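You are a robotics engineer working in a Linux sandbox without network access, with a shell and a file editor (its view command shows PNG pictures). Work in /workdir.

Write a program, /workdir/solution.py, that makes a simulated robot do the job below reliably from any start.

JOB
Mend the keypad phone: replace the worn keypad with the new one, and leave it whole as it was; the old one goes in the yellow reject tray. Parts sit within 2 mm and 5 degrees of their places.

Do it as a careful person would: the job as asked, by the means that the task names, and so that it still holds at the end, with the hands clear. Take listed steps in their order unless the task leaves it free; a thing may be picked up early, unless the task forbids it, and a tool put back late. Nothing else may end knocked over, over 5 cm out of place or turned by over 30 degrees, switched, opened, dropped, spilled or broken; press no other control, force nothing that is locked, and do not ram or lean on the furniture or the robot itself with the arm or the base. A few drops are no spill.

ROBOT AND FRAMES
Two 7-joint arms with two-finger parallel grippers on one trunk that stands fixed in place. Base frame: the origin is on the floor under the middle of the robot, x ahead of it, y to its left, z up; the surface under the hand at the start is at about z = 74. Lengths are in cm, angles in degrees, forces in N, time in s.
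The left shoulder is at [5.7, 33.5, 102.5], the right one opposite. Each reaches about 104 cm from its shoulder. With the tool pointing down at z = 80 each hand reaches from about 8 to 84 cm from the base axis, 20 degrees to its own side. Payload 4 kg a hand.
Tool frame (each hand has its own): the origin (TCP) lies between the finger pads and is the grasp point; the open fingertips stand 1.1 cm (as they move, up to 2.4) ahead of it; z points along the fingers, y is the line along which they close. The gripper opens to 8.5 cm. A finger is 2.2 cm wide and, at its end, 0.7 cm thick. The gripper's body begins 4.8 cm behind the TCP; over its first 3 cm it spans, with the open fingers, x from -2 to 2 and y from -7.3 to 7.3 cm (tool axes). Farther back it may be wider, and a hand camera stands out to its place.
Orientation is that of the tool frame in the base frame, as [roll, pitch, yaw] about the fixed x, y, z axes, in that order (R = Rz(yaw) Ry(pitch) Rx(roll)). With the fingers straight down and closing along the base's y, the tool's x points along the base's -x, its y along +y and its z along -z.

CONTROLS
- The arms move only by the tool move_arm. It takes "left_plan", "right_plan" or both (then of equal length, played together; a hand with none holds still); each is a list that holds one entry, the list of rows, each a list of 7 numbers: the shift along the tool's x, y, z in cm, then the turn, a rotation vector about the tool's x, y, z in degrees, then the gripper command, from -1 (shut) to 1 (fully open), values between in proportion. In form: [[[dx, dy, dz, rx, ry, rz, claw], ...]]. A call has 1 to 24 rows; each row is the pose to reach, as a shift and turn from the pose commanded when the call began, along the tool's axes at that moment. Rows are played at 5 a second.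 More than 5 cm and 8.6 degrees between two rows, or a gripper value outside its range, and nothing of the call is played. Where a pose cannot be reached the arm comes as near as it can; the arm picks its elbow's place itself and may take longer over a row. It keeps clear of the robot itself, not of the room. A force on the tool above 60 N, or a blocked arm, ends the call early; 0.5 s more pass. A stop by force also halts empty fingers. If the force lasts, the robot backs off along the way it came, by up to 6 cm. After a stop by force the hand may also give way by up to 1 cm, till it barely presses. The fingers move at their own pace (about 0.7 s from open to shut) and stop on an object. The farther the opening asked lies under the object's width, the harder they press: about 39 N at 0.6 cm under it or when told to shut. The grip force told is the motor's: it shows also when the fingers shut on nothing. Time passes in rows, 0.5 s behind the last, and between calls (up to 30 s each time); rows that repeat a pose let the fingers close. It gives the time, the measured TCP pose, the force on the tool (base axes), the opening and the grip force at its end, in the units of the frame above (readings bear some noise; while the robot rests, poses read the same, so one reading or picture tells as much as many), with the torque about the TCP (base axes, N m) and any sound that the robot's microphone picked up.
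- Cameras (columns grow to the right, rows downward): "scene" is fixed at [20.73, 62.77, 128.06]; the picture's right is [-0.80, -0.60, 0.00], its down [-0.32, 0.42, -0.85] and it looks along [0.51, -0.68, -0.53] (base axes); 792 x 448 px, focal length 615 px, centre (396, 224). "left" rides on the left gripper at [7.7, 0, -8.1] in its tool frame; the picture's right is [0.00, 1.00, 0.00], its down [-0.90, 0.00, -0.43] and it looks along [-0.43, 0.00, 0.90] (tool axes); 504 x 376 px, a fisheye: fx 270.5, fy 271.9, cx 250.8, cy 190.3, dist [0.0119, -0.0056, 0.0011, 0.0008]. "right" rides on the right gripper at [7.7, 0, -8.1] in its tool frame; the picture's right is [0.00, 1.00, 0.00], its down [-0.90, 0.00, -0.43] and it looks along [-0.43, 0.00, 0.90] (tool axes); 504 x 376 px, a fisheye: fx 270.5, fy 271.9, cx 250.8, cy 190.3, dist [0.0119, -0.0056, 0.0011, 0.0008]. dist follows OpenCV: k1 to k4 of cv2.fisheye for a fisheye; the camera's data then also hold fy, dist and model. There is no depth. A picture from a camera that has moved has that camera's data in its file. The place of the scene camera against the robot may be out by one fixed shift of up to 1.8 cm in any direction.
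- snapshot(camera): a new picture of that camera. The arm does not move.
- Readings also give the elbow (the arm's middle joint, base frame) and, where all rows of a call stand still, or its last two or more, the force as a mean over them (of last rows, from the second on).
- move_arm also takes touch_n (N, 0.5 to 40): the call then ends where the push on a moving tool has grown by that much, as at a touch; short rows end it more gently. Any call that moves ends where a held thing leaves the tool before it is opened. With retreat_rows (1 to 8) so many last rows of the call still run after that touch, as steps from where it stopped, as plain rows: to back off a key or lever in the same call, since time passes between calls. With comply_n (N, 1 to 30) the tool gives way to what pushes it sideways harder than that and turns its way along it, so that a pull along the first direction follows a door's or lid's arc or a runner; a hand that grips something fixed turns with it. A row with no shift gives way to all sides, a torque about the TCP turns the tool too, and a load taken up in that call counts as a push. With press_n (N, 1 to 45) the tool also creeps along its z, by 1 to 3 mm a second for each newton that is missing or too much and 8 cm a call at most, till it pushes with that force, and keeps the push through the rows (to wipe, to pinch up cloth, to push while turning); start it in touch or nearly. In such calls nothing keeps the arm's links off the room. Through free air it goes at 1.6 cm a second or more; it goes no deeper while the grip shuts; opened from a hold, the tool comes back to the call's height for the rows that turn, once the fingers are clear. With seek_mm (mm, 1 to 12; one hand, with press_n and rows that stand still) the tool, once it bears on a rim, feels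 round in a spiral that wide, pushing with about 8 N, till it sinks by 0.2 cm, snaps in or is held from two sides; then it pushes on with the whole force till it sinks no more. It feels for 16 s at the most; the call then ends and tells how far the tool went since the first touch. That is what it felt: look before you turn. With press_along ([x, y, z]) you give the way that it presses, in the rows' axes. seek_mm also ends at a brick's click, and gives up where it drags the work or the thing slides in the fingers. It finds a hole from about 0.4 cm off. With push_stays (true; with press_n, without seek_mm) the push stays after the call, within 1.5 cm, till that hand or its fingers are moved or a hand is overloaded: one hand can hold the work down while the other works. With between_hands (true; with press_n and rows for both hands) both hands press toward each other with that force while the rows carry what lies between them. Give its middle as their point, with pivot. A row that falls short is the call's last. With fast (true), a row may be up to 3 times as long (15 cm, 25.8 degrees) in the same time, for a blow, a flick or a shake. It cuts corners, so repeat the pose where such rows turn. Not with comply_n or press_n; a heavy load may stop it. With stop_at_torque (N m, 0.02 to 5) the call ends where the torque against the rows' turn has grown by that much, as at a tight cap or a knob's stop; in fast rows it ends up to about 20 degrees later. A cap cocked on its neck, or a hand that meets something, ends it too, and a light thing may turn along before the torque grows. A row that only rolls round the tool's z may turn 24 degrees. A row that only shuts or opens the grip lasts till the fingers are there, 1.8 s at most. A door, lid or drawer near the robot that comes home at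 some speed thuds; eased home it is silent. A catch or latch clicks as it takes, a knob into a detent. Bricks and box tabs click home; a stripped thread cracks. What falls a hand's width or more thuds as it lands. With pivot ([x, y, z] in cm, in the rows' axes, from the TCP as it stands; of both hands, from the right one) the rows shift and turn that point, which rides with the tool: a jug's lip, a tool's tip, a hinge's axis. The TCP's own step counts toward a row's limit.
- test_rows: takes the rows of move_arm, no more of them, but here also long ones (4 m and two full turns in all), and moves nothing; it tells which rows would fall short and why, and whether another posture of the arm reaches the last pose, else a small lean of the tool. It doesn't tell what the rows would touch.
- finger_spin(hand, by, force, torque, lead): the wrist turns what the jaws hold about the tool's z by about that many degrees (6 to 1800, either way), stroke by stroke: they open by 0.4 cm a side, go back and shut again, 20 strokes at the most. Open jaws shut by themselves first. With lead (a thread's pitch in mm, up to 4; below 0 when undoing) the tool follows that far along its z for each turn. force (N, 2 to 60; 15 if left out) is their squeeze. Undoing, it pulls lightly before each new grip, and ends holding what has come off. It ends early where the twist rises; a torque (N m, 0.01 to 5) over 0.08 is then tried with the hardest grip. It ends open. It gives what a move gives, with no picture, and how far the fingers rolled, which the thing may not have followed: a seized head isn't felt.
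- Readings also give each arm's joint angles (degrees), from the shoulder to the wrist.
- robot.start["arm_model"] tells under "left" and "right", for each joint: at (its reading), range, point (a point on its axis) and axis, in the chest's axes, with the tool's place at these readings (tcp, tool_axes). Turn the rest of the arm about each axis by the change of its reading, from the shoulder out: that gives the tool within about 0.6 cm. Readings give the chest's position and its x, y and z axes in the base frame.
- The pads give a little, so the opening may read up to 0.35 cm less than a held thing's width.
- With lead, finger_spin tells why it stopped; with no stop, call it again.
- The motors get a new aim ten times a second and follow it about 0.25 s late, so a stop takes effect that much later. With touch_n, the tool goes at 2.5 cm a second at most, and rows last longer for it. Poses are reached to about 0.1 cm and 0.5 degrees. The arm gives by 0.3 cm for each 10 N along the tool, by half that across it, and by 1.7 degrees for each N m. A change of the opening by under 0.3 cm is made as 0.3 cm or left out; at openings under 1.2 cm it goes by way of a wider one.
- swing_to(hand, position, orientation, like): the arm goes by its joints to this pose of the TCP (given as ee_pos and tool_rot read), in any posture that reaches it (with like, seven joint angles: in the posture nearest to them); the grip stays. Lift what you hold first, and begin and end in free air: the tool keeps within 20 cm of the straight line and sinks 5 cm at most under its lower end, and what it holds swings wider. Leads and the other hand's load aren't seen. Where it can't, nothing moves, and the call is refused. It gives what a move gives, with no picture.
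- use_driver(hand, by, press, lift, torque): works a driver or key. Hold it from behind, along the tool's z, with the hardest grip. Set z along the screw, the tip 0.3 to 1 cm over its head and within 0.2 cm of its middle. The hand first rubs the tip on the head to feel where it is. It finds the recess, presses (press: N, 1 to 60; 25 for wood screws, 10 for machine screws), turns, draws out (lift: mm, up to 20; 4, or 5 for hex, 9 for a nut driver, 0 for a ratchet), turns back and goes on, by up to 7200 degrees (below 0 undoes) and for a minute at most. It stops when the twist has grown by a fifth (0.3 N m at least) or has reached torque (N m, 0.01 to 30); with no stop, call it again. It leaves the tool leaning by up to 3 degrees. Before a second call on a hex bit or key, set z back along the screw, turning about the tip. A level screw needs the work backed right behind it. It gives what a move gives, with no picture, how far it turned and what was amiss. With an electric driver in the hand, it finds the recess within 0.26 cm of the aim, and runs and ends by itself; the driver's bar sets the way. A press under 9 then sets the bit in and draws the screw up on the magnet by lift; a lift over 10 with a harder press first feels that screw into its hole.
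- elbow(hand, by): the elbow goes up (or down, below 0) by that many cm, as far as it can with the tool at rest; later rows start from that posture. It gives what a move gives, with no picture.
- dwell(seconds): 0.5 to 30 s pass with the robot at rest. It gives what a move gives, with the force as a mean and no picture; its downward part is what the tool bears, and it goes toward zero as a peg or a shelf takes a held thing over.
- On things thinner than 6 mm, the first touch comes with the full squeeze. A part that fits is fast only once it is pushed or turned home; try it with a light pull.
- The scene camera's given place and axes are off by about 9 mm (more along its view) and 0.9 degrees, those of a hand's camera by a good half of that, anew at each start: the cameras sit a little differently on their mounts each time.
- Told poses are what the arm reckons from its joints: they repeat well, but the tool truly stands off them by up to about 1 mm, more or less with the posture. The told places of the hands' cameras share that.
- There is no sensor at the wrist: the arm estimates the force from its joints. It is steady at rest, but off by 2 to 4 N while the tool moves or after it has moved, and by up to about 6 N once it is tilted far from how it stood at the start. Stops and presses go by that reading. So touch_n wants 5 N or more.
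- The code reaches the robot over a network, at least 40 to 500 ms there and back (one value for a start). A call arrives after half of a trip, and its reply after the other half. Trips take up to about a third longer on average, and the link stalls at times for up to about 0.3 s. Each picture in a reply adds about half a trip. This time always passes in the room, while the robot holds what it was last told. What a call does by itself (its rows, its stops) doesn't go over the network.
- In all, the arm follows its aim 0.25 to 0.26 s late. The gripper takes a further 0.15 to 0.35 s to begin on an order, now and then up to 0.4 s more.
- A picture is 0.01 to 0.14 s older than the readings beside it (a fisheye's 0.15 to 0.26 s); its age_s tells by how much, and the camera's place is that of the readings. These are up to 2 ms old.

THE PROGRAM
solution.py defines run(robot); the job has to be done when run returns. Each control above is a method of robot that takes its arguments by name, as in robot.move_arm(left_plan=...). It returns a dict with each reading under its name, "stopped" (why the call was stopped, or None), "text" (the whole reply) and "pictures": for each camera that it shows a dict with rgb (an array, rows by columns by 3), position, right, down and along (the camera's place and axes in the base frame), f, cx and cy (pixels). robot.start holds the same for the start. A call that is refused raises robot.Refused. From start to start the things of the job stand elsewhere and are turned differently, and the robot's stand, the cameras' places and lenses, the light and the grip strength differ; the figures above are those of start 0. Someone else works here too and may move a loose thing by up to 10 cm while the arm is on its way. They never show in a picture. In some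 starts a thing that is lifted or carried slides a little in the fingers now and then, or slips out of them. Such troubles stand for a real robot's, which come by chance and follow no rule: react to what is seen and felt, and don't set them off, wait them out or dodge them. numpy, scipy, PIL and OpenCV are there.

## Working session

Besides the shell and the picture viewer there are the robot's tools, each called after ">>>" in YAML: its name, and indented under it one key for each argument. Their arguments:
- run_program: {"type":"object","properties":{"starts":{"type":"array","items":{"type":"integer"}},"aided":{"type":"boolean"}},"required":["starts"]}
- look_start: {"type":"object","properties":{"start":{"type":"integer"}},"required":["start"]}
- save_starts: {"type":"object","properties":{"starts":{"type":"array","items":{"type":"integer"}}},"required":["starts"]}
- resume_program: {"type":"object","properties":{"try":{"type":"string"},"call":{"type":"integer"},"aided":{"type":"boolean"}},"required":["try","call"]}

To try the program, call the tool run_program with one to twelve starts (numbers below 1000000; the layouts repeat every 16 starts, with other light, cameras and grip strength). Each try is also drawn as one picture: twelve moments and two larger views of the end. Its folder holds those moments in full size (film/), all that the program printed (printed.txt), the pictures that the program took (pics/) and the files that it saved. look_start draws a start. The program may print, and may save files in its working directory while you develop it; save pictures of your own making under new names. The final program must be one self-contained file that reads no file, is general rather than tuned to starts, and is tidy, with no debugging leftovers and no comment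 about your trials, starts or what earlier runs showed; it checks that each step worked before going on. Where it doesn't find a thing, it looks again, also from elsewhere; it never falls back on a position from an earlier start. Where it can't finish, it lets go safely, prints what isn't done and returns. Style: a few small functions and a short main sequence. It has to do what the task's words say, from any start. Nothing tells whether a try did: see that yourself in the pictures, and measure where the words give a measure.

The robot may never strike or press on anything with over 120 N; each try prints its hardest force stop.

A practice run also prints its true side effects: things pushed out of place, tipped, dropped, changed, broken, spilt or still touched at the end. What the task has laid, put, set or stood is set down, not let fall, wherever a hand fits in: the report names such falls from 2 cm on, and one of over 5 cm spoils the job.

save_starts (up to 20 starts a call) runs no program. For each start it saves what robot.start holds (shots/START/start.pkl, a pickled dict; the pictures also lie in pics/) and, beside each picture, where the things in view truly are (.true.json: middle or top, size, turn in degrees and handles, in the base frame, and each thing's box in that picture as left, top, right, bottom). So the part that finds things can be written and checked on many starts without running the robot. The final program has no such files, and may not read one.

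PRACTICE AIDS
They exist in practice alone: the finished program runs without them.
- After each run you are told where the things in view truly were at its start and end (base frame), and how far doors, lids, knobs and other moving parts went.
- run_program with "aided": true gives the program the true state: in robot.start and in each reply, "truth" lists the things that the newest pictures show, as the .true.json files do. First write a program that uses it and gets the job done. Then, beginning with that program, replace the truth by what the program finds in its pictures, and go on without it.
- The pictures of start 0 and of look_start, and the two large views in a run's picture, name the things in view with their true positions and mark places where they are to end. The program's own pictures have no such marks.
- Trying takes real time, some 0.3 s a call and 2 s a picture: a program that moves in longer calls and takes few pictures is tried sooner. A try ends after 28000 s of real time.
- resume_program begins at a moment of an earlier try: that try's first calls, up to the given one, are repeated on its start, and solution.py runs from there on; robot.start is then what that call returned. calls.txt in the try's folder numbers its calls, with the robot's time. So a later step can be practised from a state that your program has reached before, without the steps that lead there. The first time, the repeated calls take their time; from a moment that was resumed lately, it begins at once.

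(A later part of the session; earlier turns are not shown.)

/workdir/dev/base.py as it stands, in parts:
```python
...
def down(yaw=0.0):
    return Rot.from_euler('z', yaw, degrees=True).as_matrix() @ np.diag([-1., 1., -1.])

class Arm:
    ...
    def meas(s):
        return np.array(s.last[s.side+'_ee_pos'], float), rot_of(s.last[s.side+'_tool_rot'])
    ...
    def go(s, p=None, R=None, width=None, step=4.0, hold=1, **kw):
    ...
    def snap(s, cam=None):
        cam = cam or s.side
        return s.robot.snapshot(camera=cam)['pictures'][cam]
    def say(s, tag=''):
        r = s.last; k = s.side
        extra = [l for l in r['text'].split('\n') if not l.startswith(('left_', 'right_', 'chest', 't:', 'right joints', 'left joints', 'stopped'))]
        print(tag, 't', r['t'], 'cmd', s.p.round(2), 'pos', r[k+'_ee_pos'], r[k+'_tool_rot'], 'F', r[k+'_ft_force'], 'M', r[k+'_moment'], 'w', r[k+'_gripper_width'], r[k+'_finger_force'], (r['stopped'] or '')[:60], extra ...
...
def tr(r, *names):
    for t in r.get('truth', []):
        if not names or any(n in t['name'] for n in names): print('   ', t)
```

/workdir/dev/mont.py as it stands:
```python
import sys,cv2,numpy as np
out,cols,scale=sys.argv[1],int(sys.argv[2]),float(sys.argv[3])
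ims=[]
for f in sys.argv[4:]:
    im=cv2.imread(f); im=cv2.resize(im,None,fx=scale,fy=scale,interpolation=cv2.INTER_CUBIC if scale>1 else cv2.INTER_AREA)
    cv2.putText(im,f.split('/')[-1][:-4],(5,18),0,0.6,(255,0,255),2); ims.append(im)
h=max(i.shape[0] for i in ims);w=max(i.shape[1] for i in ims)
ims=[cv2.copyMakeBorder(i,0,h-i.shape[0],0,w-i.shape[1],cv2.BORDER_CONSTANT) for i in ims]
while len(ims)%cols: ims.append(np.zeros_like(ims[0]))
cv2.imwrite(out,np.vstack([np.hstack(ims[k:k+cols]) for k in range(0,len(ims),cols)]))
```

View /workdir/v/a.png

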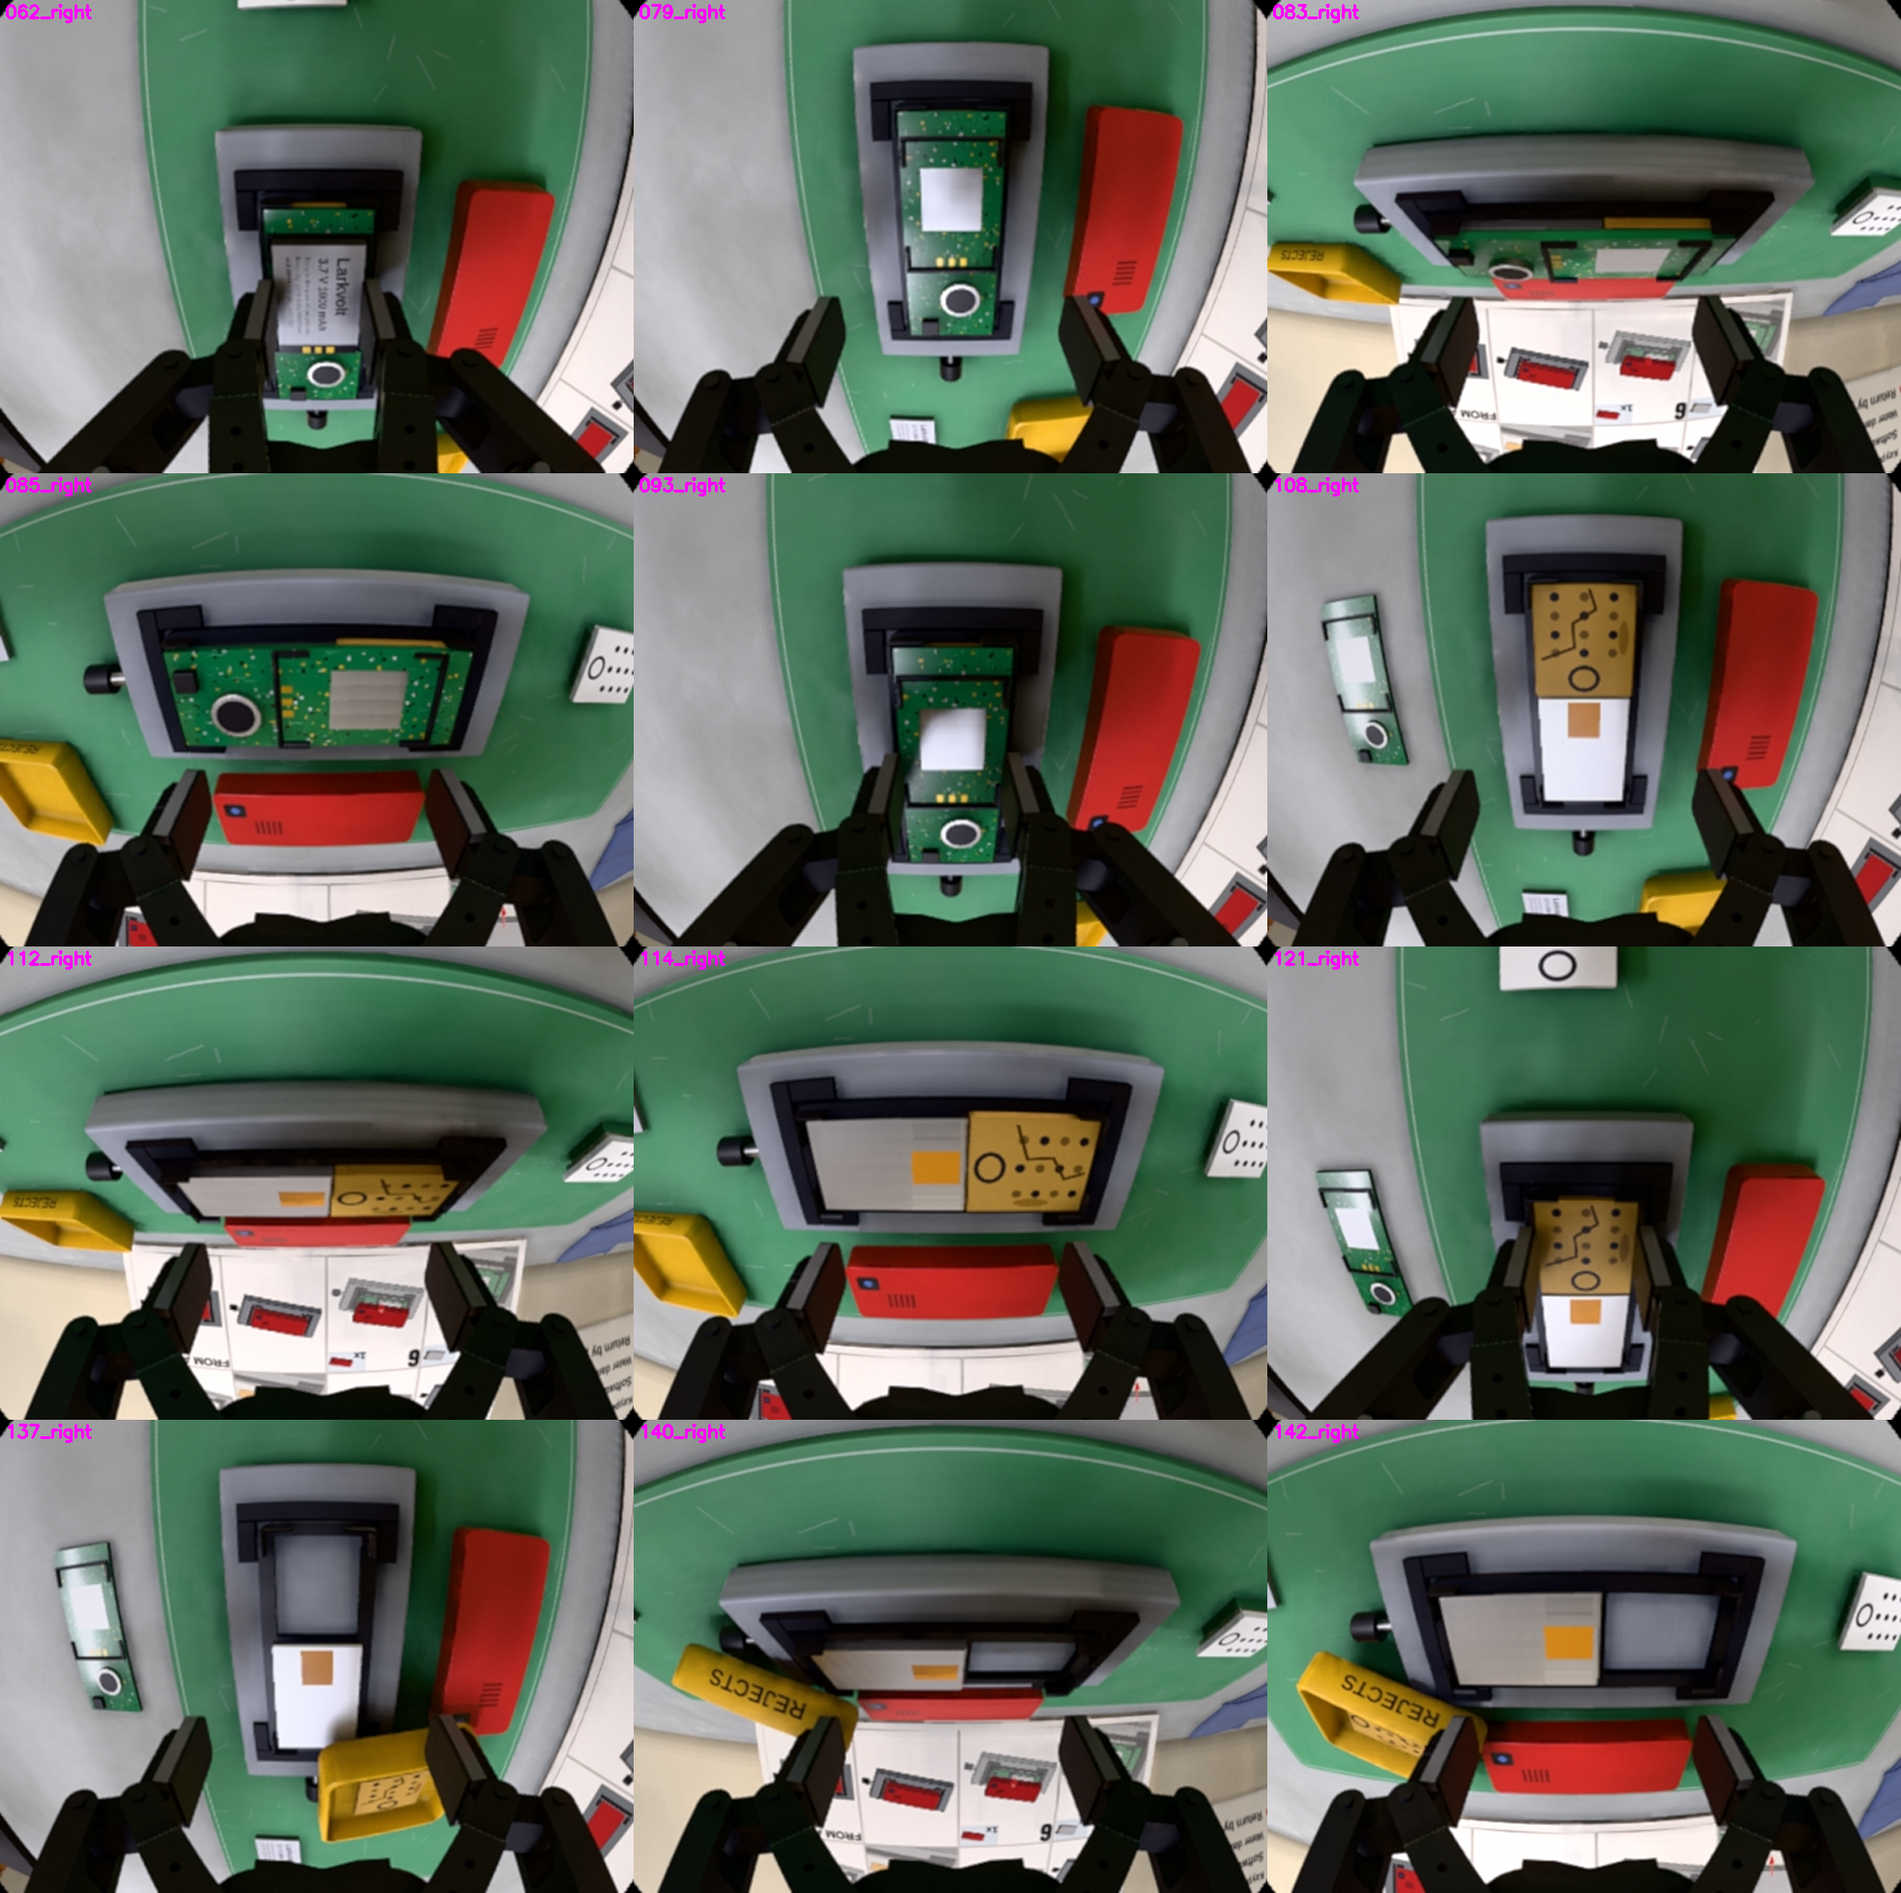

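View /workdir/runs/007_start2/film.png

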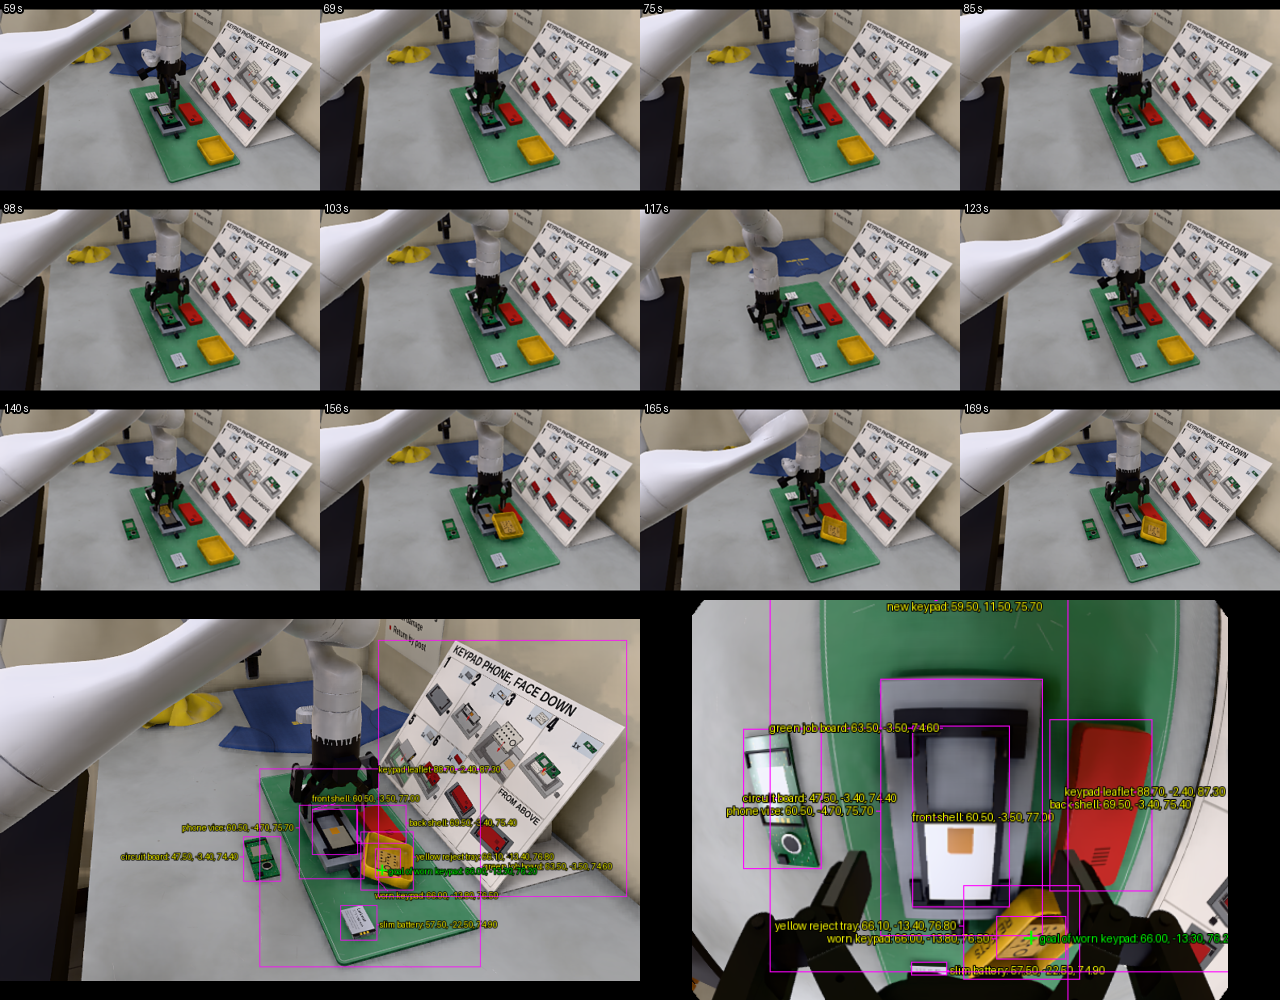

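```bash
cd /workdir; R=runs/007_start2; sed -n 100,112p $R/calls.txt; ls $R/film; cat dev/e4.py | sed -n 14,22p; cat $R/pics/137_right.json; ls $R/pics | head -50
```

```text
100 142.8 s move_arm
101 143.8 s move_arm
102 145.0 s move_arm
103 147.2 s move_arm
104 148.2 s move_arm
105 150.7 s move_arm
106 152.8 s move_arm
107 154.0 s move_arm
108 156.0 s move_arm
109 156.1 s snapshot
110 159.4 s move_arm
111 161.6 s move_arm
112 161.8 s snapshot
00_59s.png
01_69s.png
02_75s.png
03_85s.png
04_98s.png
05_103s.png
06_117s.png
07_123s.png
08_140s.png
09_156s.png
10_165s.png
11_169s.png
    a.go(a.p + [0, 0, 2], step=1); a.say()
def put(a, xy, z, w):
    a.go([*xy, a.p[2]])
    a.go([*xy, z + 0.5]); a.say()
    a.go([*xy, z - 0.3], step=0.1, touch_n=5); a.say('touch')
    a.go(width=w + 1, hold=3); a.say()
    a.go([*xy, 83])
def run(robot):
    a = Arm(robot, 'right')
{"position": [60.71, 2.28, 89.49], "right": [1.0, 0.0002, -0.0036], "down": [0.0016, -0.9029, 0.4297], "along": [-0.0031, -0.4297, -0.9029], "f": 270.5, "cx": 250.8, "cy": 190.3, "fy": 271.9, "dist": [0.0119, -0.0056, 0.0011, 0.0008], "model": "fisheye", "age_s": 0.185}062_right.json
062_right.png
079_right.json
079_right.png
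083_right.json
083_right.png
085_right.json
085_right.png
093_right.json
093_right.png
108_right.json
108_right.png
112_right.json
112_right.png
114_right.json
114_right.png
121_right.json
121_right.png
137_right.json
137_right.png
140_right.json
140_right.png
142_right.json
142_right.png
146_scene.json
146_scene.png
```

```bash
cd /workdir; cat > dev/e5.py <<'EOF'
def run(robot):
    a = Arm(robot, 'right')
    tr(robot.snapshot(camera='right'), 'tray', 'worn'); tr(robot.snapshot(camera='scene'), 'tray', 'worn')
EOF
cat dev/base.py dev/e5.py > solution.py
```

```text
(no output)
```

>>> resume_program:
  try: "runs/007_start2"
  call: 107
  aided: true

```text
start 2: the program ran to its end; ended at 153 s after 2 calls; force stops 0; side effects: none; picture: runs/008_start2/film.png
truly, at the start (base frame, cm): new keypad middle [59.5, 11.5, 75.7], turned -90.0 degrees; front shell middle [60.5, -3.5, 77.0], turned -90.0 degrees; back shell middle [60.5, -3.5, 77.6], turned -90.0 degrees; tray top [69.0, -22.5, 75.0], turned -90.0 degrees; phone vice middle [60.5, -4.7, 75.7], turned -90.0 degrees; yellow reject tray middle [69.0, -22.5, 75.7], turned -90.0 degrees; green job board middle [63.5, -3.5, 74.6], turned -90.0 degrees
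truly, at the end (base frame, cm): new keypad middle [59.5, 11.5, 75.7], turned -90.0 degrees; circuit board middle [47.5, -3.4, 74.4], turned -90.0 degrees; slim battery middle [57.5, -22.5, 74.9], turned -90.0 degrees; front shell middle [60.5, -3.5, 77.0], turned -90.0 degrees; back shell middle [69.4, -3.4, 75.4], turned -90.0 degrees; worn keypad middle [63.2, -7.1, 77.6], turned -90.0 degrees; tray top [69.0, -22.5, 75.0], turned -90.0 degrees; phone vice middle [60.5, -4.7, 75.7], turned -90.0 degrees; green job board middle [63.5, -3.5, 74.6], turned -90.0 degrees; yellow reject tray middle [69.0, -22.5, 75.7], turned -90.0 degrees; keypad leaflet middle [88.7, -2.4, 87.3], turned -89.0 degrees
    {'name': 'worn keypad', 'centre': [63.2, -7.1, 77.6], 'size': [4.6, 4.0, 0.8], 'yaw': -90.0, 'tilt': 34, 'foot_top_z': [76.2, 79.1]}
    {'name': 'tray', 'top': [69.0, -22.5, 75.0], 'size': [8.4, 7.4], 'yaw': -90.0}
    {'name': 'yellow reject tray', 'centre': [69.0, -22.5, 75.7], 'size': [9.0, 8.0, 2.2], 'yaw': -90.0, 'tilt': 0, 'foot_top_z': [74.6, 76.8]}
    {'name': 'worn keypad', 'centre': [63.2, -7.1, 77.6], 'size': [4.6, 4.0, 0.8], 'yaw': -90.0, 'tilt': 34, 'foot_top_z': [76.2, 79.1]}
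    {'name': 'tray', 'top': [69.0, -22.5, 75.0], 'size': [8.4, 7.4], 'yaw': -90.0}
    {'name': 'yellow reject tray', 'centre': [69.0, -22.5, 75.7], 'size': [9.0, 8.0, 2.2], 'yaw': -90.0, 'tilt': 0, 'foot_top_z': [74.6, 76.8]}
```

```bash
cd /workdir; R=runs/008_start2; ls $R/pics; sed -n 96,110p $R/calls.txt;  python3 dev/mont.py v/a.png 2 1.2 $(ls $R/pics/*.png | tail -n 2)
```

```text
136_right.json
136_right.png
137_scene.json
137_scene.png
96 138.5 s snapshot
97 139.6 s move_arm
98 140.7 s move_arm
99 141.7 s move_arm
100 142.8 s move_arm
101 143.8 s move_arm
102 145.0 s move_arm
103 146.3 s move_arm
104 147.4 s move_arm
105 149.1 s move_arm
106 150.9 s move_arm
107 152.1 s move_arm
108 152.3 s snapshot
109 152.5 s snapshot
```

View /workdir/v/a.png

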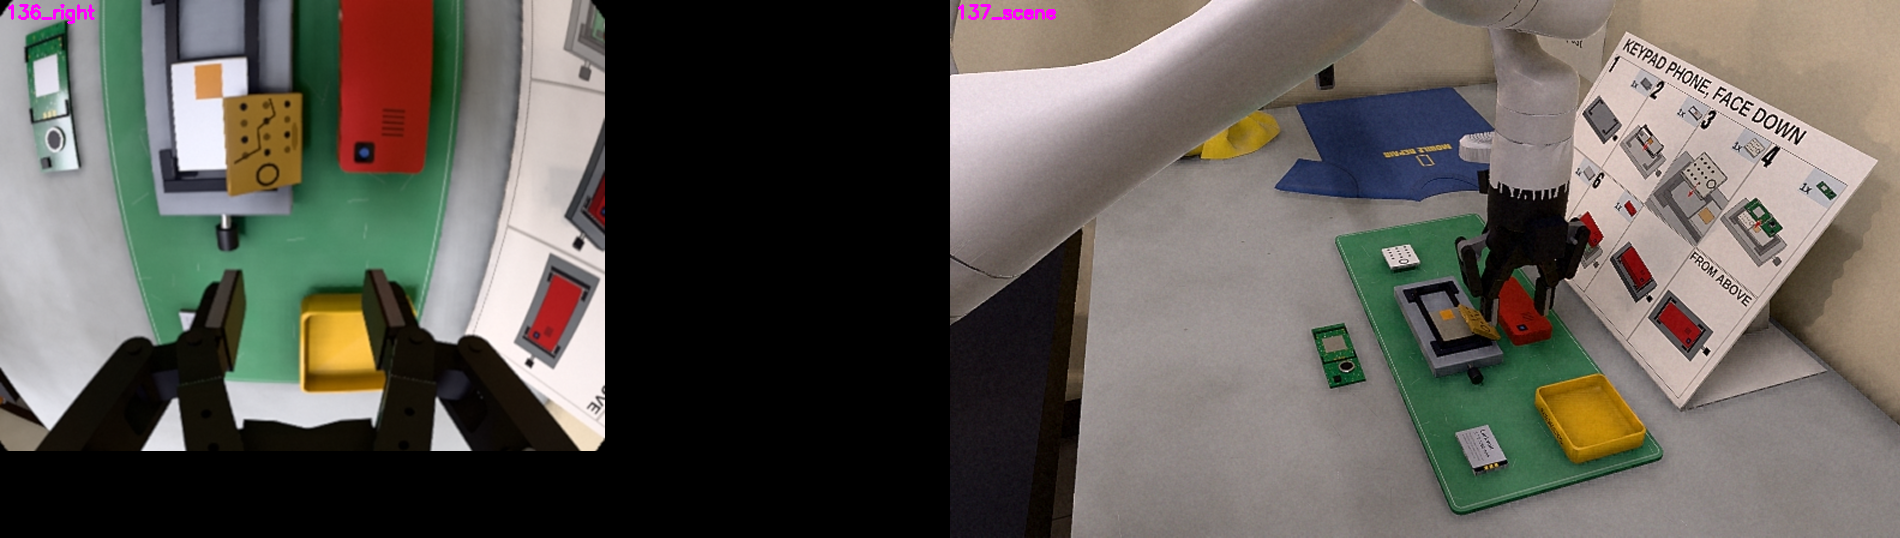

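```bash
cd /workdir; cat > dev/e6.py <<'EOF'
def probe(a, c, offs, zup=0.7):
    for dx, dy, dyaw in offs:
        a.go([c[0] + dx, c[1] + dy, c[2] + zup], down(-90 + dyaw))
        a.go([c[0] + dx, c[1] + dy, c[2] - 0.25], step=0.06, touch_n=5)
        m = a.meas()[0]
        print((dx, dy, dyaw), 'got', (m - c).round(2), 'F', a.last['right_ft_force'], 'w', a.last['right_gripper_width'], [l for l in a.last['text'].split('\n') if 'sound' in l or 'heard' in l])
        a.go([c[0] + dx, c[1] + dy, c[2] + zup], step=0.5)
def run(robot):
    a = Arm(robot, 'right'); a.claw = 3.4/8.5*2-1
    c = np.array([60.53, -0.54, 79.13])
    a.snap()
    probe(a, c, [(0,0,0),(.05,0,0),(.1,0,0),(.15,0,0),(-.05,0,0),(-.1,0,0),(-.15,0,0),(0,.05,0),(0,.1,0),(0,.15,0),(0,-.05,0),(0,-.1,0),(0,-.15,0),(0,0,1.5),(0,0,3),(0,0,-1.5),(0,0,-3),(0,0,0)])
    tr(robot.snapshot(camera='right'), 'shell', 'worn', 'vice')
EOF
cat dev/base.py dev/e6.py > solution.py
```

```text
(no output)
```

>>> resume_program:
  try: "runs/007_start2"
  call: 101
  aided: true

```text
start 2: the program ran to its end; ended at 242 s after 56 calls; force stops 0; side effects: kp worn is still touched; picture: runs/009_start2/film.png
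truly, at the start (base frame, cm): new keypad middle [59.5, 11.5, 75.7], turned -90.0 degrees; front shell middle [60.5, -3.5, 77.0], turned -90.0 degrees; back shell middle [60.5, -3.5, 77.6], turned -90.0 degrees; tray top [69.0, -22.5, 75.0], turned -90.0 degrees; phone vice middle [60.5, -4.7, 75.7], turned -90.0 degrees; yellow reject tray middle [69.0, -22.5, 75.7], turned -90.0 degrees; green job board middle [63.5, -3.5, 74.6], turned -90.0 degrees
truly, at the end (base frame, cm): new keypad middle [59.5, 11.5, 75.7], turned -90.0 degrees; circuit board middle [47.5, -3.4, 74.4], turned -90.0 degrees; slim battery middle [57.5, -22.5, 74.9], turned -90.0 degrees; front shell middle [60.5, -3.5, 77.0], turned -90.0 degrees; back shell middle [69.4, -3.4, 75.4], turned -90.0 degrees; worn keypad middle [60.5, -0.7, 77.6], turned -90.0 degrees; tray top [69.0, -22.5, 75.0], turned -90.0 degrees; phone vice middle [60.5, -4.7, 75.7], turned -90.0 degrees; green job board middle [63.5, -3.5, 74.6], turned -90.0 degrees; yellow reject tray middle [69.0, -22.5, 75.7], turned -90.0 degrees; keypad leaflet middle [88.7, -2.4, 87.3], turned -89.0 degrees
(0, 0, 0) got [-0.05 -0.03  0.02] F [1.5, 0.1, 0.4] w 3.88 []
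(0.05, 0, 0) got [ 0.01 -0.05  0.  ] F [0.6, -0.1, -0.5] w 3.88 []
(0.1, 0, 0) got [ 0.07 -0.03  0.01] F [-1.4, 0.5, 3.0] w 3.88 []
(0.15, 0, 0) got [ 0.13 -0.04  0.65] F [-0.5, -0.1, -0.1] w 3.88 []
(-0.05, 0, 0) got [-0.07 -0.04  0.  ] F [-1.1, 1.0, 0.7] w 3.88 []
(-0.1, 0, 0) got [-0.08 -0.05  0.01] F [0.3, 1.7, 1.2] w 3.88 []
(-0.15, 0, 0) got [-0.12 -0.05  0.34] F [0.4, 0.8, 0.7] w 3.88 []
(0, 0.05, 0) got [-0.03  0.01  0.  ] F [0.2, 0.8, 0.0] w 3.88 []
(0, 0.1, 0) got [0.   0.05 0.57] F [-0.4, -0.2, 0.0] w 3.88 []
(0, 0.15, 0) got [-0.01  0.05  0.  ] F [-1.1, -2.7, 3.0] w 3.88 []
(0, -0.05, 0) got [-0.04 -0.04  0.27] F [0.3, 2.3, -2.0] w 3.88 []
(0, -0.1, 0) got [-0.03 -0.13  0.4 ] F [-0.7, -0.3, -0.9] w 3.88 []
(0, -0.15, 0) got [ 0.01 -0.16  0.4 ] F [-0.8, -0.1, -0.8] w 3.88 []
(0, 0, 1.5) got [ 0.02 -0.04  0.34] F [-0.1, -0.1, 0.2] w 3.88 []
(0, 0, 3) got [ 0.01 -0.09  0.41] F [0.0, 0.8, -0.1] w 3.88 []
(0, 0, -1.5) got [ 0.02 -0.09  0.4 ] F [-2.2, -1.1, -1.0] w 3.88 []
(0, 0, -3) got [-0.02 -0.04  0.38] F [0.2, 2.5, -1.1] w 3.88 []
(0, 0, 0) got [ 0.02 -0.02  0.  ] F [-1.5, 0.7, 3.2] w 3.88 []
    {'name': 'front shell', 'centre': [60.5, -3.5, 77.0], 'size': [11.1, 4.8, 1.1], 'yaw': -90.0, 'tilt': 0, 'foot_top_z': [76.4, 77.5]}
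    {'name': 'back shell', 'centre': [69.4, -3.4, 75.4], 'size': [11.2, 4.8, 1.6], 'yaw': -90.0, 'tilt': 0, 'foot_top_z': [74.6, 76.2]}
    {'name': 'worn keypad', 'centre': [60.5, -0.7, 77.5], 'size': [4.6, 4.0, 0.8], 'yaw': -90.0, 'tilt': 0, 'foot_top_z': [77.2, 77.9]}
    {'name': 'phone vice', 'centre': [60.5, -4.7, 75.7], 'size': [18.4, 8.0, 2.1], 'yaw': -90.0, 'tilt': 0, 'foot_top_z': [74.6, 76.7]}
```

```bash
cd /workdir; cat runs/009_start2/printed.txt
```

```text
(0, 0, 0) got [-0.05 -0.03  0.02] F [1.5, 0.1, 0.4] w 3.88 []
(0.05, 0, 0) got [ 0.01 -0.05  0.  ] F [0.6, -0.1, -0.5] w 3.88 []
(0.1, 0, 0) got [ 0.07 -0.03  0.01] F [-1.4, 0.5, 3.0] w 3.88 []
(0.15, 0, 0) got [ 0.13 -0.04  0.65] F [-0.5, -0.1, -0.1] w 3.88 []
(-0.05, 0, 0) got [-0.07 -0.04  0.  ] F [-1.1, 1.0, 0.7] w 3.88 []
(-0.1, 0, 0) got [-0.08 -0.05  0.01] F [0.3, 1.7, 1.2] w 3.88 []
(-0.15, 0, 0) got [-0.12 -0.05  0.34] F [0.4, 0.8, 0.7] w 3.88 []
(0, 0.05, 0) got [-0.03  0.01  0.  ] F [0.2, 0.8, 0.0] w 3.88 []
(0, 0.1, 0) got [0.   0.05 0.57] F [-0.4, -0.2, 0.0] w 3.88 []
(0, 0.15, 0) got [-0.01  0.05  0.  ] F [-1.1, -2.7, 3.0] w 3.88 []
(0, -0.05, 0) got [-0.04 -0.04  0.27] F [0.3, 2.3, -2.0] w 3.88 []
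(0, -0.1, 0) got [-0.03 -0.13  0.4 ] F [-0.7, -0.3, -0.9] w 3.88 []
(0, -0.15, 0) got [ 0.01 -0.16  0.4 ] F [-0.8, -0.1, -0.8] w 3.88 []
(0, 0, 1.5) got [ 0.02 -0.04  0.34] F [-0.1, -0.1, 0.2] w 3.88 []
(0, 0, 3) got [ 0.01 -0.09  0.41] F [0.0, 0.8, -0.1] w 3.88 []
(0, 0, -1.5) got [ 0.02 -0.09  0.4 ] F [-2.2, -1.1, -1.0] w 3.88 []
(0, 0, -3) got [-0.02 -0.04  0.38] F [0.2, 2.5, -1.1] w 3.88 []
(0, 0, 0) got [ 0.02 -0.02  0.  ] F [-1.5, 0.7, 3.2] w 3.88 []
    {'name': 'front shell', 'centre': [60.5, -3.5, 77.0], 'size': [11.1, 4.8, 1.1], 'yaw': -90.0, 'tilt': 0, 'foot_top_z': [76.4, 77.5]}
    {'name': 'back shell', 'centre': [69.4, -3.4, 75.4], 'size': [11.2, 4.8, 1.6], 'yaw': -90.0, 'tilt': 0, 'foot_top_z': [74.6, 76.2]}
    {'name': 'worn keypad', 'centre': [60.5, -0.7, 77.5], 'size': [4.6, 4.0, 0.8], 'yaw': -90.0, 'tilt': 0, 'foot_top_z': [77.2, 77.9]}
    {'name': 'phone vice', 'centre': [60.5, -4.7, 75.7], 'size': [18.4, 8.0, 2.1], 'yaw': -90.0, 'tilt': 0, 'foot_top_z': [74.6, 76.7]}
```

```bash
cd /workdir; cat > dev/e6.py <<'EOF'
def probe(a, c, offs, zup=0.7):
    for dx, dy, dyaw in offs:
        a.go([c[0] + dx, c[1] + dy, c[2] + zup], down(-90 + dyaw))
        a.go([c[0] + dx, c[1] + dy, c[2] - 0.25], step=0.06, touch_n=5)
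        m = a.meas()[0]
        print((dx, dy, dyaw), 'got', (m - c).round(2), 'F', a.last['right_ft_force'], 'w', a.last['right_gripper_width'], [l for l in a.last['text'].split('\n') if not l.startswith(('left', 'right', 'chest', 't:', 'stopped'))])
        a.go([c[0] + dx, c[1] + dy, c[2] + zup], step=0.5)
OFFS = [(0,0,0),(.05,0,0),(.1,0,0),(.15,0,0),(-.05,0,0),(-.1,0,0),(-.15,0,0),(0,.05,0),(0,.1,0),(0,.15,0),(0,-.05,0),(0,-.1,0),(0,-.15,0),(0,0,.7),(0,0,1.5),(0,0,-.7),(0,0,-1.5),(0,0,0)]
def run(robot):
    a = Arm(robot, 'right'); w = robot.start['right_gripper_width']
    if w > 4.5: c = np.array([60.52, -3.51, 79.85]); zup = 1.3
    elif w > 3.7: c = np.array([60.51, -3.5, 79.57]); zup = 0.7
    else: c = np.array([60.53, -2.11, 80.06]); zup = 0.7
    a.claw = (w - 0.6)/8.5*2-1
    a.snap()
    probe(a, c, OFFS, zup)
    a.snap()
    if w > 4.5:
        a.go(c + [0, 0, 0.5]); a.go(c + [0, 0, -0.25], step=0.06, touch_n=5); a.say()
        for k in range(8):
            a.go(a.p - [0, 0, 0.1]); a.say()
        a.go(c, width=6, hold=3); a.say()
    tr(robot.snapshot(camera='right'), 'shell', 'worn', 'vice', 'circ', 'batt')
EOF
cat dev/base.py dev/e6.py > solution.py
```

```text
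(no output)
```

>>> resume_program:
  try: "runs/007_start2"
  call: 77
  aided: true

```text
start 2: the program ran to its end; ended at 215 s after 57 calls; force stops 0; side effects: kp pcb is still touched; picture: runs/010_start2/film.png
truly, at the start (base frame, cm): new keypad middle [59.5, 11.5, 75.7], turned -90.0 degrees; front shell middle [60.5, -3.5, 77.0], turned -90.0 degrees; back shell middle [60.5, -3.5, 77.6], turned -90.0 degrees; tray top [69.0, -22.5, 75.0], turned -90.0 degrees; phone vice middle [60.5, -4.7, 75.7], turned -90.0 degrees; yellow reject tray middle [69.0, -22.5, 75.7], turned -90.0 degrees; green job board middle [63.5, -3.5, 74.6], turned -90.0 degrees
truly, at the end (base frame, cm): new keypad middle [59.5, 11.5, 75.7], turned -90.0 degrees; circuit board middle [60.5, -3.4, 78.3], turned -90.0 degrees; slim battery middle [57.5, -22.5, 74.9], turned -90.0 degrees; front shell middle [60.5, -3.5, 77.0], turned -90.0 degrees; back shell middle [69.4, -3.4, 75.4], turned -90.0 degrees; worn keypad middle [60.5, -0.6, 76.8], turned -90.0 degrees; tray top [69.0, -22.5, 75.0], turned -90.0 degrees; phone vice middle [60.5, -4.7, 75.7], turned -90.0 degrees; green job board middle [63.5, -3.5, 74.6], turned -90.0 degrees; yellow reject tray middle [69.0, -22.5, 75.7], turned -90.0 degrees; keypad leaflet middle [88.7, -2.4, 87.3], turned -89.0 degrees
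(0, 0, 0) got [ 0.01  0.01 -0.02] F [0.0, 0.7, 0.4] w 4.0 []
(0.05, 0, 0) got [ 0.06 -0.01 -0.01] F [-0.1, -0.1, 2.4] w 4.0 []
(0.1, 0, 0) got [0.12 0.01 0.2 ] F [-0.5, 1.1, 0.7] w 4.0 []
(0.15, 0, 0) got [ 0.11 -0.01  0.18] F [-1.0, 1.4, 0.2] w 4.0 []
(-0.05, 0, 0) got [0.02 0.01 0.  ] F [-0.6, 0.1, 2.7] w 4.0 []
(-0.1, 0, 0) got [-0.03  0.01 -0.01] F [0.2, -0.7, -0.2] w 4.0 []
(-0.15, 0, 0) got [-0.02 -0.01  0.  ] F [-0.2, 1.2, 0.5] w 4.0 []
(0, 0.05, 0) got [0.08 0.05 0.11] F [-0.1, -0.2, 1.2] w 4.0 []
(0, 0.1, 0) got [0.09 0.09 0.18] F [0.4, 0.0, 0.1] w 4.0 []
(0, 0.15, 0) got [0.1  0.09 0.17] F [-0.7, 0.6, 0.9] w 4.0 []
(0, -0.05, 0) got [ 0.06 -0.03  0.06] F [-0.1, 2.0, 0.2] w 4.0 []
(0, -0.1, 0) got [ 0.04 -0.06 -0.01] F [-0.7, 0.6, 1.1] w 4.0 []
(0, -0.15, 0) got [ 0.04 -0.04 -0.02] F [-0.8, 0.7, -1.3] w 4.0 []
(0, 0, 0.7) got [0.04 0.07 0.17] F [-0.4, -0.1, 0.4] w 4.0 []
(0, 0, 1.5) got [0.06 0.08 0.2 ] F [-0.7, 2.5, -0.9] w 4.0 []
(0, 0, -0.7) got [0.1  0.11 0.23] F [-0.6, 0.1, -0.1] w 4.0 []
(0, 0, -1.5) got [0.13 0.1  0.26] F [-0.1, -0.2, 0.7] w 4.0 []
(0, 0, 0) got [0.07 0.1  0.17] F [-0.9, -0.5, -0.4] w 4.0 []
    {'name': 'circuit board', 'centre': [60.5, -3.4, 78.3], 'size': [10.4, 4.0, 0.8], 'yaw': -90.0, 'tilt': 0, 'foot_top_z': [77.9, 78.7]}
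    {'name': 'slim battery', 'centre': [57.5, -22.5, 74.9], 'size': [5.3, 3.4, 0.6], 'yaw': -90.0, 'tilt': 0, 'foot_top_z': [74.6, 75.1]}
    {'name': 'front shell', 'centre': [60.5, -3.5, 77.0], 'size': [11.1, 4.8, 1.1], 'yaw': -90.0, 'tilt': 0, 'foot_top_z': [76.4, 77.5]}
    {'name': 'back shell', 'centre': [69.4, -3.4, 75.4], 'size': [11.2, 4.8, 1.6], 'yaw': -90.0, 'tilt': 0, 'foot_top_z': [74.6, 76.2]}
    {'name': 'worn keypad', 'centre': [60.5, -0.6, 76.8], 'size': [4.6, 4.0, 0.8], 'yaw': -90.0, 'tilt': 0, 'foot_top_z': [76.4, 77.2]}
    {'name': 'phone vice', 'centre': [60.5, -4.7, 75.7], 'size': [18.4, 8.0, 2.1], 'yaw': -90.0, 'tilt': 0, 'foot_top_z': [74.6, 76.7]}
```

>>> resume_program:
  try: "runs/007_start2"
  call: 53
  aided: true

```text
start 2: the program ran to its end; ended at 185 s after 57 calls; force stops 0; side effects: kp cell is still touched; picture: runs/011_start2/film.png
truly, at the start (base frame, cm): new keypad middle [59.5, 11.5, 75.7], turned -90.0 degrees; front shell middle [60.5, -3.5, 77.0], turned -90.0 degrees; back shell middle [60.5, -3.5, 77.6], turned -90.0 degrees; tray top [69.0, -22.5, 75.0], turned -90.0 degrees; phone vice middle [60.5, -4.7, 75.7], turned -90.0 degrees; yellow reject tray middle [69.0, -22.5, 75.7], turned -90.0 degrees; green job board middle [63.5, -3.5, 74.6], turned -90.0 degrees
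truly, at the end (base frame, cm): new keypad middle [59.5, 11.5, 75.7], turned -90.0 degrees; circuit board middle [60.5, -3.5, 77.6], turned -90.0 degrees; slim battery middle [60.5, -2.1, 78.6], turned -90.0 degrees; front shell middle [60.5, -3.5, 77.0], turned -90.0 degrees; back shell middle [69.4, -3.4, 75.4], turned -90.0 degrees; worn keypad middle [60.5, -0.6, 76.8], turned -90.0 degrees; tray top [69.0, -22.5, 75.0], turned -90.0 degrees; phone vice middle [60.5, -4.7, 75.7], turned -90.0 degrees; green job board middle [63.5, -3.5, 74.6], turned -90.0 degrees; yellow reject tray middle [69.0, -22.5, 75.7], turned -90.0 degrees; keypad leaflet middle [88.7, -2.4, 87.3], turned -89.0 degrees
(0, 0, 0) got [ 0.05 -0.01 -0.01] F [-1.0, 0.5, 0.5] w 3.4 []
(0.05, 0, 0) got [ 0.08 -0.01 -0.01] F [0.0, 1.8, 1.0] w 3.4 []
(0.1, 0, 0) got [0.07 0.03 0.01] F [-0.6, 0.6, -0.7] w 3.4 []
(0.15, 0, 0) got [0.09 0.03 0.01] F [1.0, 0.9, -0.7] w 3.4 []
(-0.05, 0, 0) got [-0.08  0.04  0.  ] F [1.0, -1.2, 2.7] w 3.4 []
(-0.1, 0, 0) got [-0.14  0.06  0.  ] F [1.3, 0.9, 1.3] w 3.4 []
(-0.15, 0, 0) got [-0.11  0.06  0.  ] F [1.8, 0.9, 1.7] w 3.4 []
(0, 0.05, 0) got [0.02 0.09 0.11] F [-0.1, 0.7, 0.8] w 3.4 []
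(0, 0.1, 0) got [0.05 0.12 0.12] F [-0.2, 0.5, 0.7] w 3.4 []
(0, 0.15, 0) got [0.   0.17 0.08] F [0.6, -0.1, 0.9] w 3.4 []
(0, -0.05, 0) got [0.02 0.05 0.  ] F [-0.1, 2.3, 0.3] w 3.4 []
(0, -0.1, 0) got [ 0.08  0.04 -0.01] F [-0.3, 0.6, 3.6] w 3.4 []
(0, -0.15, 0) got [ 0.02  0.   -0.02] F [-1.5, 1.3, 1.8] w 3.4 []
(0, 0, 0.7) got [0.   0.09 0.09] F [0.6, 0.6, -1.0] w 3.4 []
(0, 0, 1.5) got [-0.01  0.08  0.09] F [0.2, -0.3, -0.1] w 3.4 []
(0, 0, -0.7) got [0.03 0.1  0.09] F [-0.5, 1.0, 0.2] w 3.4 []
(0, 0, -1.5) got [0.   0.08 0.07] F [-0.4, 0.4, 0.2] w 3.4 []
(0, 0, 0) got [0.03 0.11 0.  ] F [-1.0, -0.2, 2.9] w 3.4 []
    {'name': 'circuit board', 'centre': [60.5, -3.5, 77.6], 'size': [10.4, 4.0, 0.8], 'yaw': -90.0, 'tilt': 0, 'foot_top_z': [77.2, 78.0]}
    {'name': 'slim battery', 'centre': [60.5, -2.1, 78.6], 'size': [5.3, 3.4, 0.6], 'yaw': -90.0, 'tilt': 1, 'foot_top_z': [78.3, 78.9]}
    {'name': 'front shell', 'centre': [60.5, -3.5, 77.0], 'size': [11.1, 4.8, 1.1], 'yaw': -90.0, 'tilt': 0, 'foot_top_z': [76.4, 77.5]}
    {'name': 'back shell', 'centre': [69.4, -3.4, 75.4], 'size': [11.2, 4.8, 1.6], 'yaw': -90.0, 'tilt': 0, 'foot_top_z': [74.6, 76.2]}
    {'name': 'worn keypad', 'centre': [60.5, -0.6, 76.8], 'size': [4.6, 4.0, 0.8], 'yaw': -90.0, 'tilt': 0, 'foot_top_z': [76.4, 77.2]}
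    {'name': 'phone vice', 'centre': [60.5, -4.7, 75.7], 'size': [18.4, 8.0, 2.1], 'yaw': -90.0, 'tilt': 0, 'foot_top_z': [74.6, 76.7]}
```

>>> resume_program:
  try: "runs/007_start2"
  call: 25
  aided: true

```text
start 2: the program ran to its end; ended at 180 s after 69 calls; force stops 0; side effects: none; picture: runs/012_start2/film.png
truly, at the start (base frame, cm): new keypad middle [59.5, 11.5, 75.7], turned -90.0 degrees; front shell middle [60.5, -3.5, 77.0], turned -90.0 degrees; back shell middle [60.5, -3.5, 77.6], turned -90.0 degrees; tray top [69.0, -22.5, 75.0], turned -90.0 degrees; phone vice middle [60.5, -4.7, 75.7], turned -90.0 degrees; yellow reject tray middle [69.0, -22.5, 75.7], turned -90.0 degrees; green job board middle [63.5, -3.5, 74.6], turned -90.0 degrees
truly, at the end (base frame, cm): new keypad middle [59.5, 11.5, 75.7], turned -90.0 degrees; front shell middle [60.5, -3.5, 77.0], turned -90.0 degrees; back shell middle [60.5, -3.5, 77.7], turned -90.0 degrees; tray top [69.0, -22.5, 75.0], turned -90.0 degrees; phone vice middle [60.5, -4.7, 75.7], turned -90.0 degrees; green job board middle [63.5, -3.5, 74.6], turned -90.0 degrees; yellow reject tray middle [69.0, -22.5, 75.7], turned -90.0 degrees; keypad leaflet middle [88.7, -2.4, 87.3], turned -89.0 degrees
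ot [-0.1   0.02  0.66] F [1.7, 1.3, -0.3] w 4.8 []
(0, 0.05, 0) got [0.04 0.05 0.1 ] F [-0.1, 1.0, 0.6] w 4.8 []
(0, 0.1, 0) got [0.01 0.04 0.55] F [0.0, -2.0, -0.2] w 4.8 []
(0, 0.15, 0) got [0.02 0.07 0.56] F [-0.2, 0.8, -0.2] w 4.8 []
(0, -0.05, 0) got [0.02 0.   0.08] F [-1.5, -0.1, 4.2] w 4.8 []
(0, -0.1, 0) got [ 0.07 -0.05  0.63] F [0.0, 0.1, 1.1] w 4.8 []
(0, -0.15, 0) got [ 0.03 -0.11  0.69] F [-0.3, 0.1, -0.1] w 4.8 []
(0, 0, 0.7) got [0.01 0.03 0.54] F [0.4, 1.0, -0.5] w 4.8 []
(0, 0, 1.5) got [0.03 0.04 0.69] F [0.7, 0.7, 0.4] w 4.8 []
(0, 0, -0.7) got [0.01 0.02 0.11] F [0.5, 1.6, 0.2] w 4.8 []
(0, 0, -1.5) got [0.02 0.01 0.65] F [0.3, 0.4, 1.1] w 4.8 []
(0, 0, 0) got [0.02 0.01 0.1 ] F [0.7, -0.5, 0.6] w 4.8 []
 t 169.8 cmd [60.52 -3.51 79.6 ] pos [60.56, -3.5, 79.95] [179.9, -0.2, 90.0] F [-0.1, 0.2, 2.9] M [-0.22, 0.16, 0.14] w 4.8 20.3  []
 t 170.9 cmd [60.52 -3.51 79.5 ] pos [60.57, -3.5, 79.95] [179.9, -0.2, 90.0] F [-0.7, 0.0, 4.3] M [-0.25, 0.16, 0.13] w 4.8 20.3  []
 t 171.9 cmd [60.52 -3.51 79.4 ] pos [60.57, -3.49, 79.95] [179.9, -0.2, 90.0] F [-1.2, -0.3, 5.8] M [-0.27, 0.2, 0.13] w 4.8 20.2  []
 t 172.9 cmd [60.52 -3.51 79.3 ] pos [60.57, -3.48, 79.94] [179.9, -0.2, 90.0] F [-1.8, -0.6, 7.3] M [-0.29, 0.21, 0.13] w 4.8 20.5  []
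 t 174.0 cmd [60.52 -3.51 79.2 ] pos [60.57, -3.47, 79.94] [179.9, -0.2, 90.0] F [-2.3, -1.0, 8.8] M [-0.28, 0.23, 0.13] w 4.8 21.1  []
 t 175.0 cmd [60.52 -3.51 79.1 ] pos [60.57, -3.47, 79.94] [179.9, -0.2, 90.0] F [-1.8, 0.0, 10.0] M [-0.29, 0.24, 0.12] w 4.8 20.3  []
 t 176.0 cmd [60.52 -3.51 79.  ] pos [60.57, -3.47, 79.94] [179.9, -0.2, 90.0] F [-2.3, -0.3, 11.5] M [-0.31, 0.26, 0.13] w 4.8 20.5  []
 t 177.1 cmd [60.52 -3.51 78.9 ] pos [60.58, -3.47, 79.94] [179.9, -0.2, 90.0] F [-2.7, -0.6, 12.9] M [-0.31, 0.29, 0.12] w 4.8 20.6  []
 t 178.1 cmd [60.52 -3.51 78.8 ] pos [60.58, -3.47, 79.93] [179.9, -0.2, 90.0] F [-3.1, -0.9, 14.5] M [-0.32, 0.34, 0.13] w 4.8 20.4  []
 t 179.5 cmd [60.52 -3.51 79.85] pos [60.49, -3.56, 79.88] [-179.8, -0.1, 90.3] F [1.2, 0.1, -2.1] M [0.1, 0.18, 0.06] w 6.04 0.1  []
    {'name': 'front shell', 'centre': [60.5, -3.5, 77.0], 'size': [11.1, 4.8, 1.1], 'yaw': -90.0, 'tilt': 0, 'foot_top_z': [76.4, 77.5]}
    {'name': 'back shell', 'centre': [60.5, -3.5, 77.7], 'size': [11.2, 4.8, 1.6], 'yaw': -90.0, 'tilt': 0, 'foot_top_z': [76.9, 78.5]}
    {'name': 'phone vice', 'centre': [60.5, -4.7, 75.7], 'size': [18.4, 8.0, 2.1], 'yaw': -90.0, 'tilt': 0, 'foot_top_z': [74.6, 76.7]}
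```

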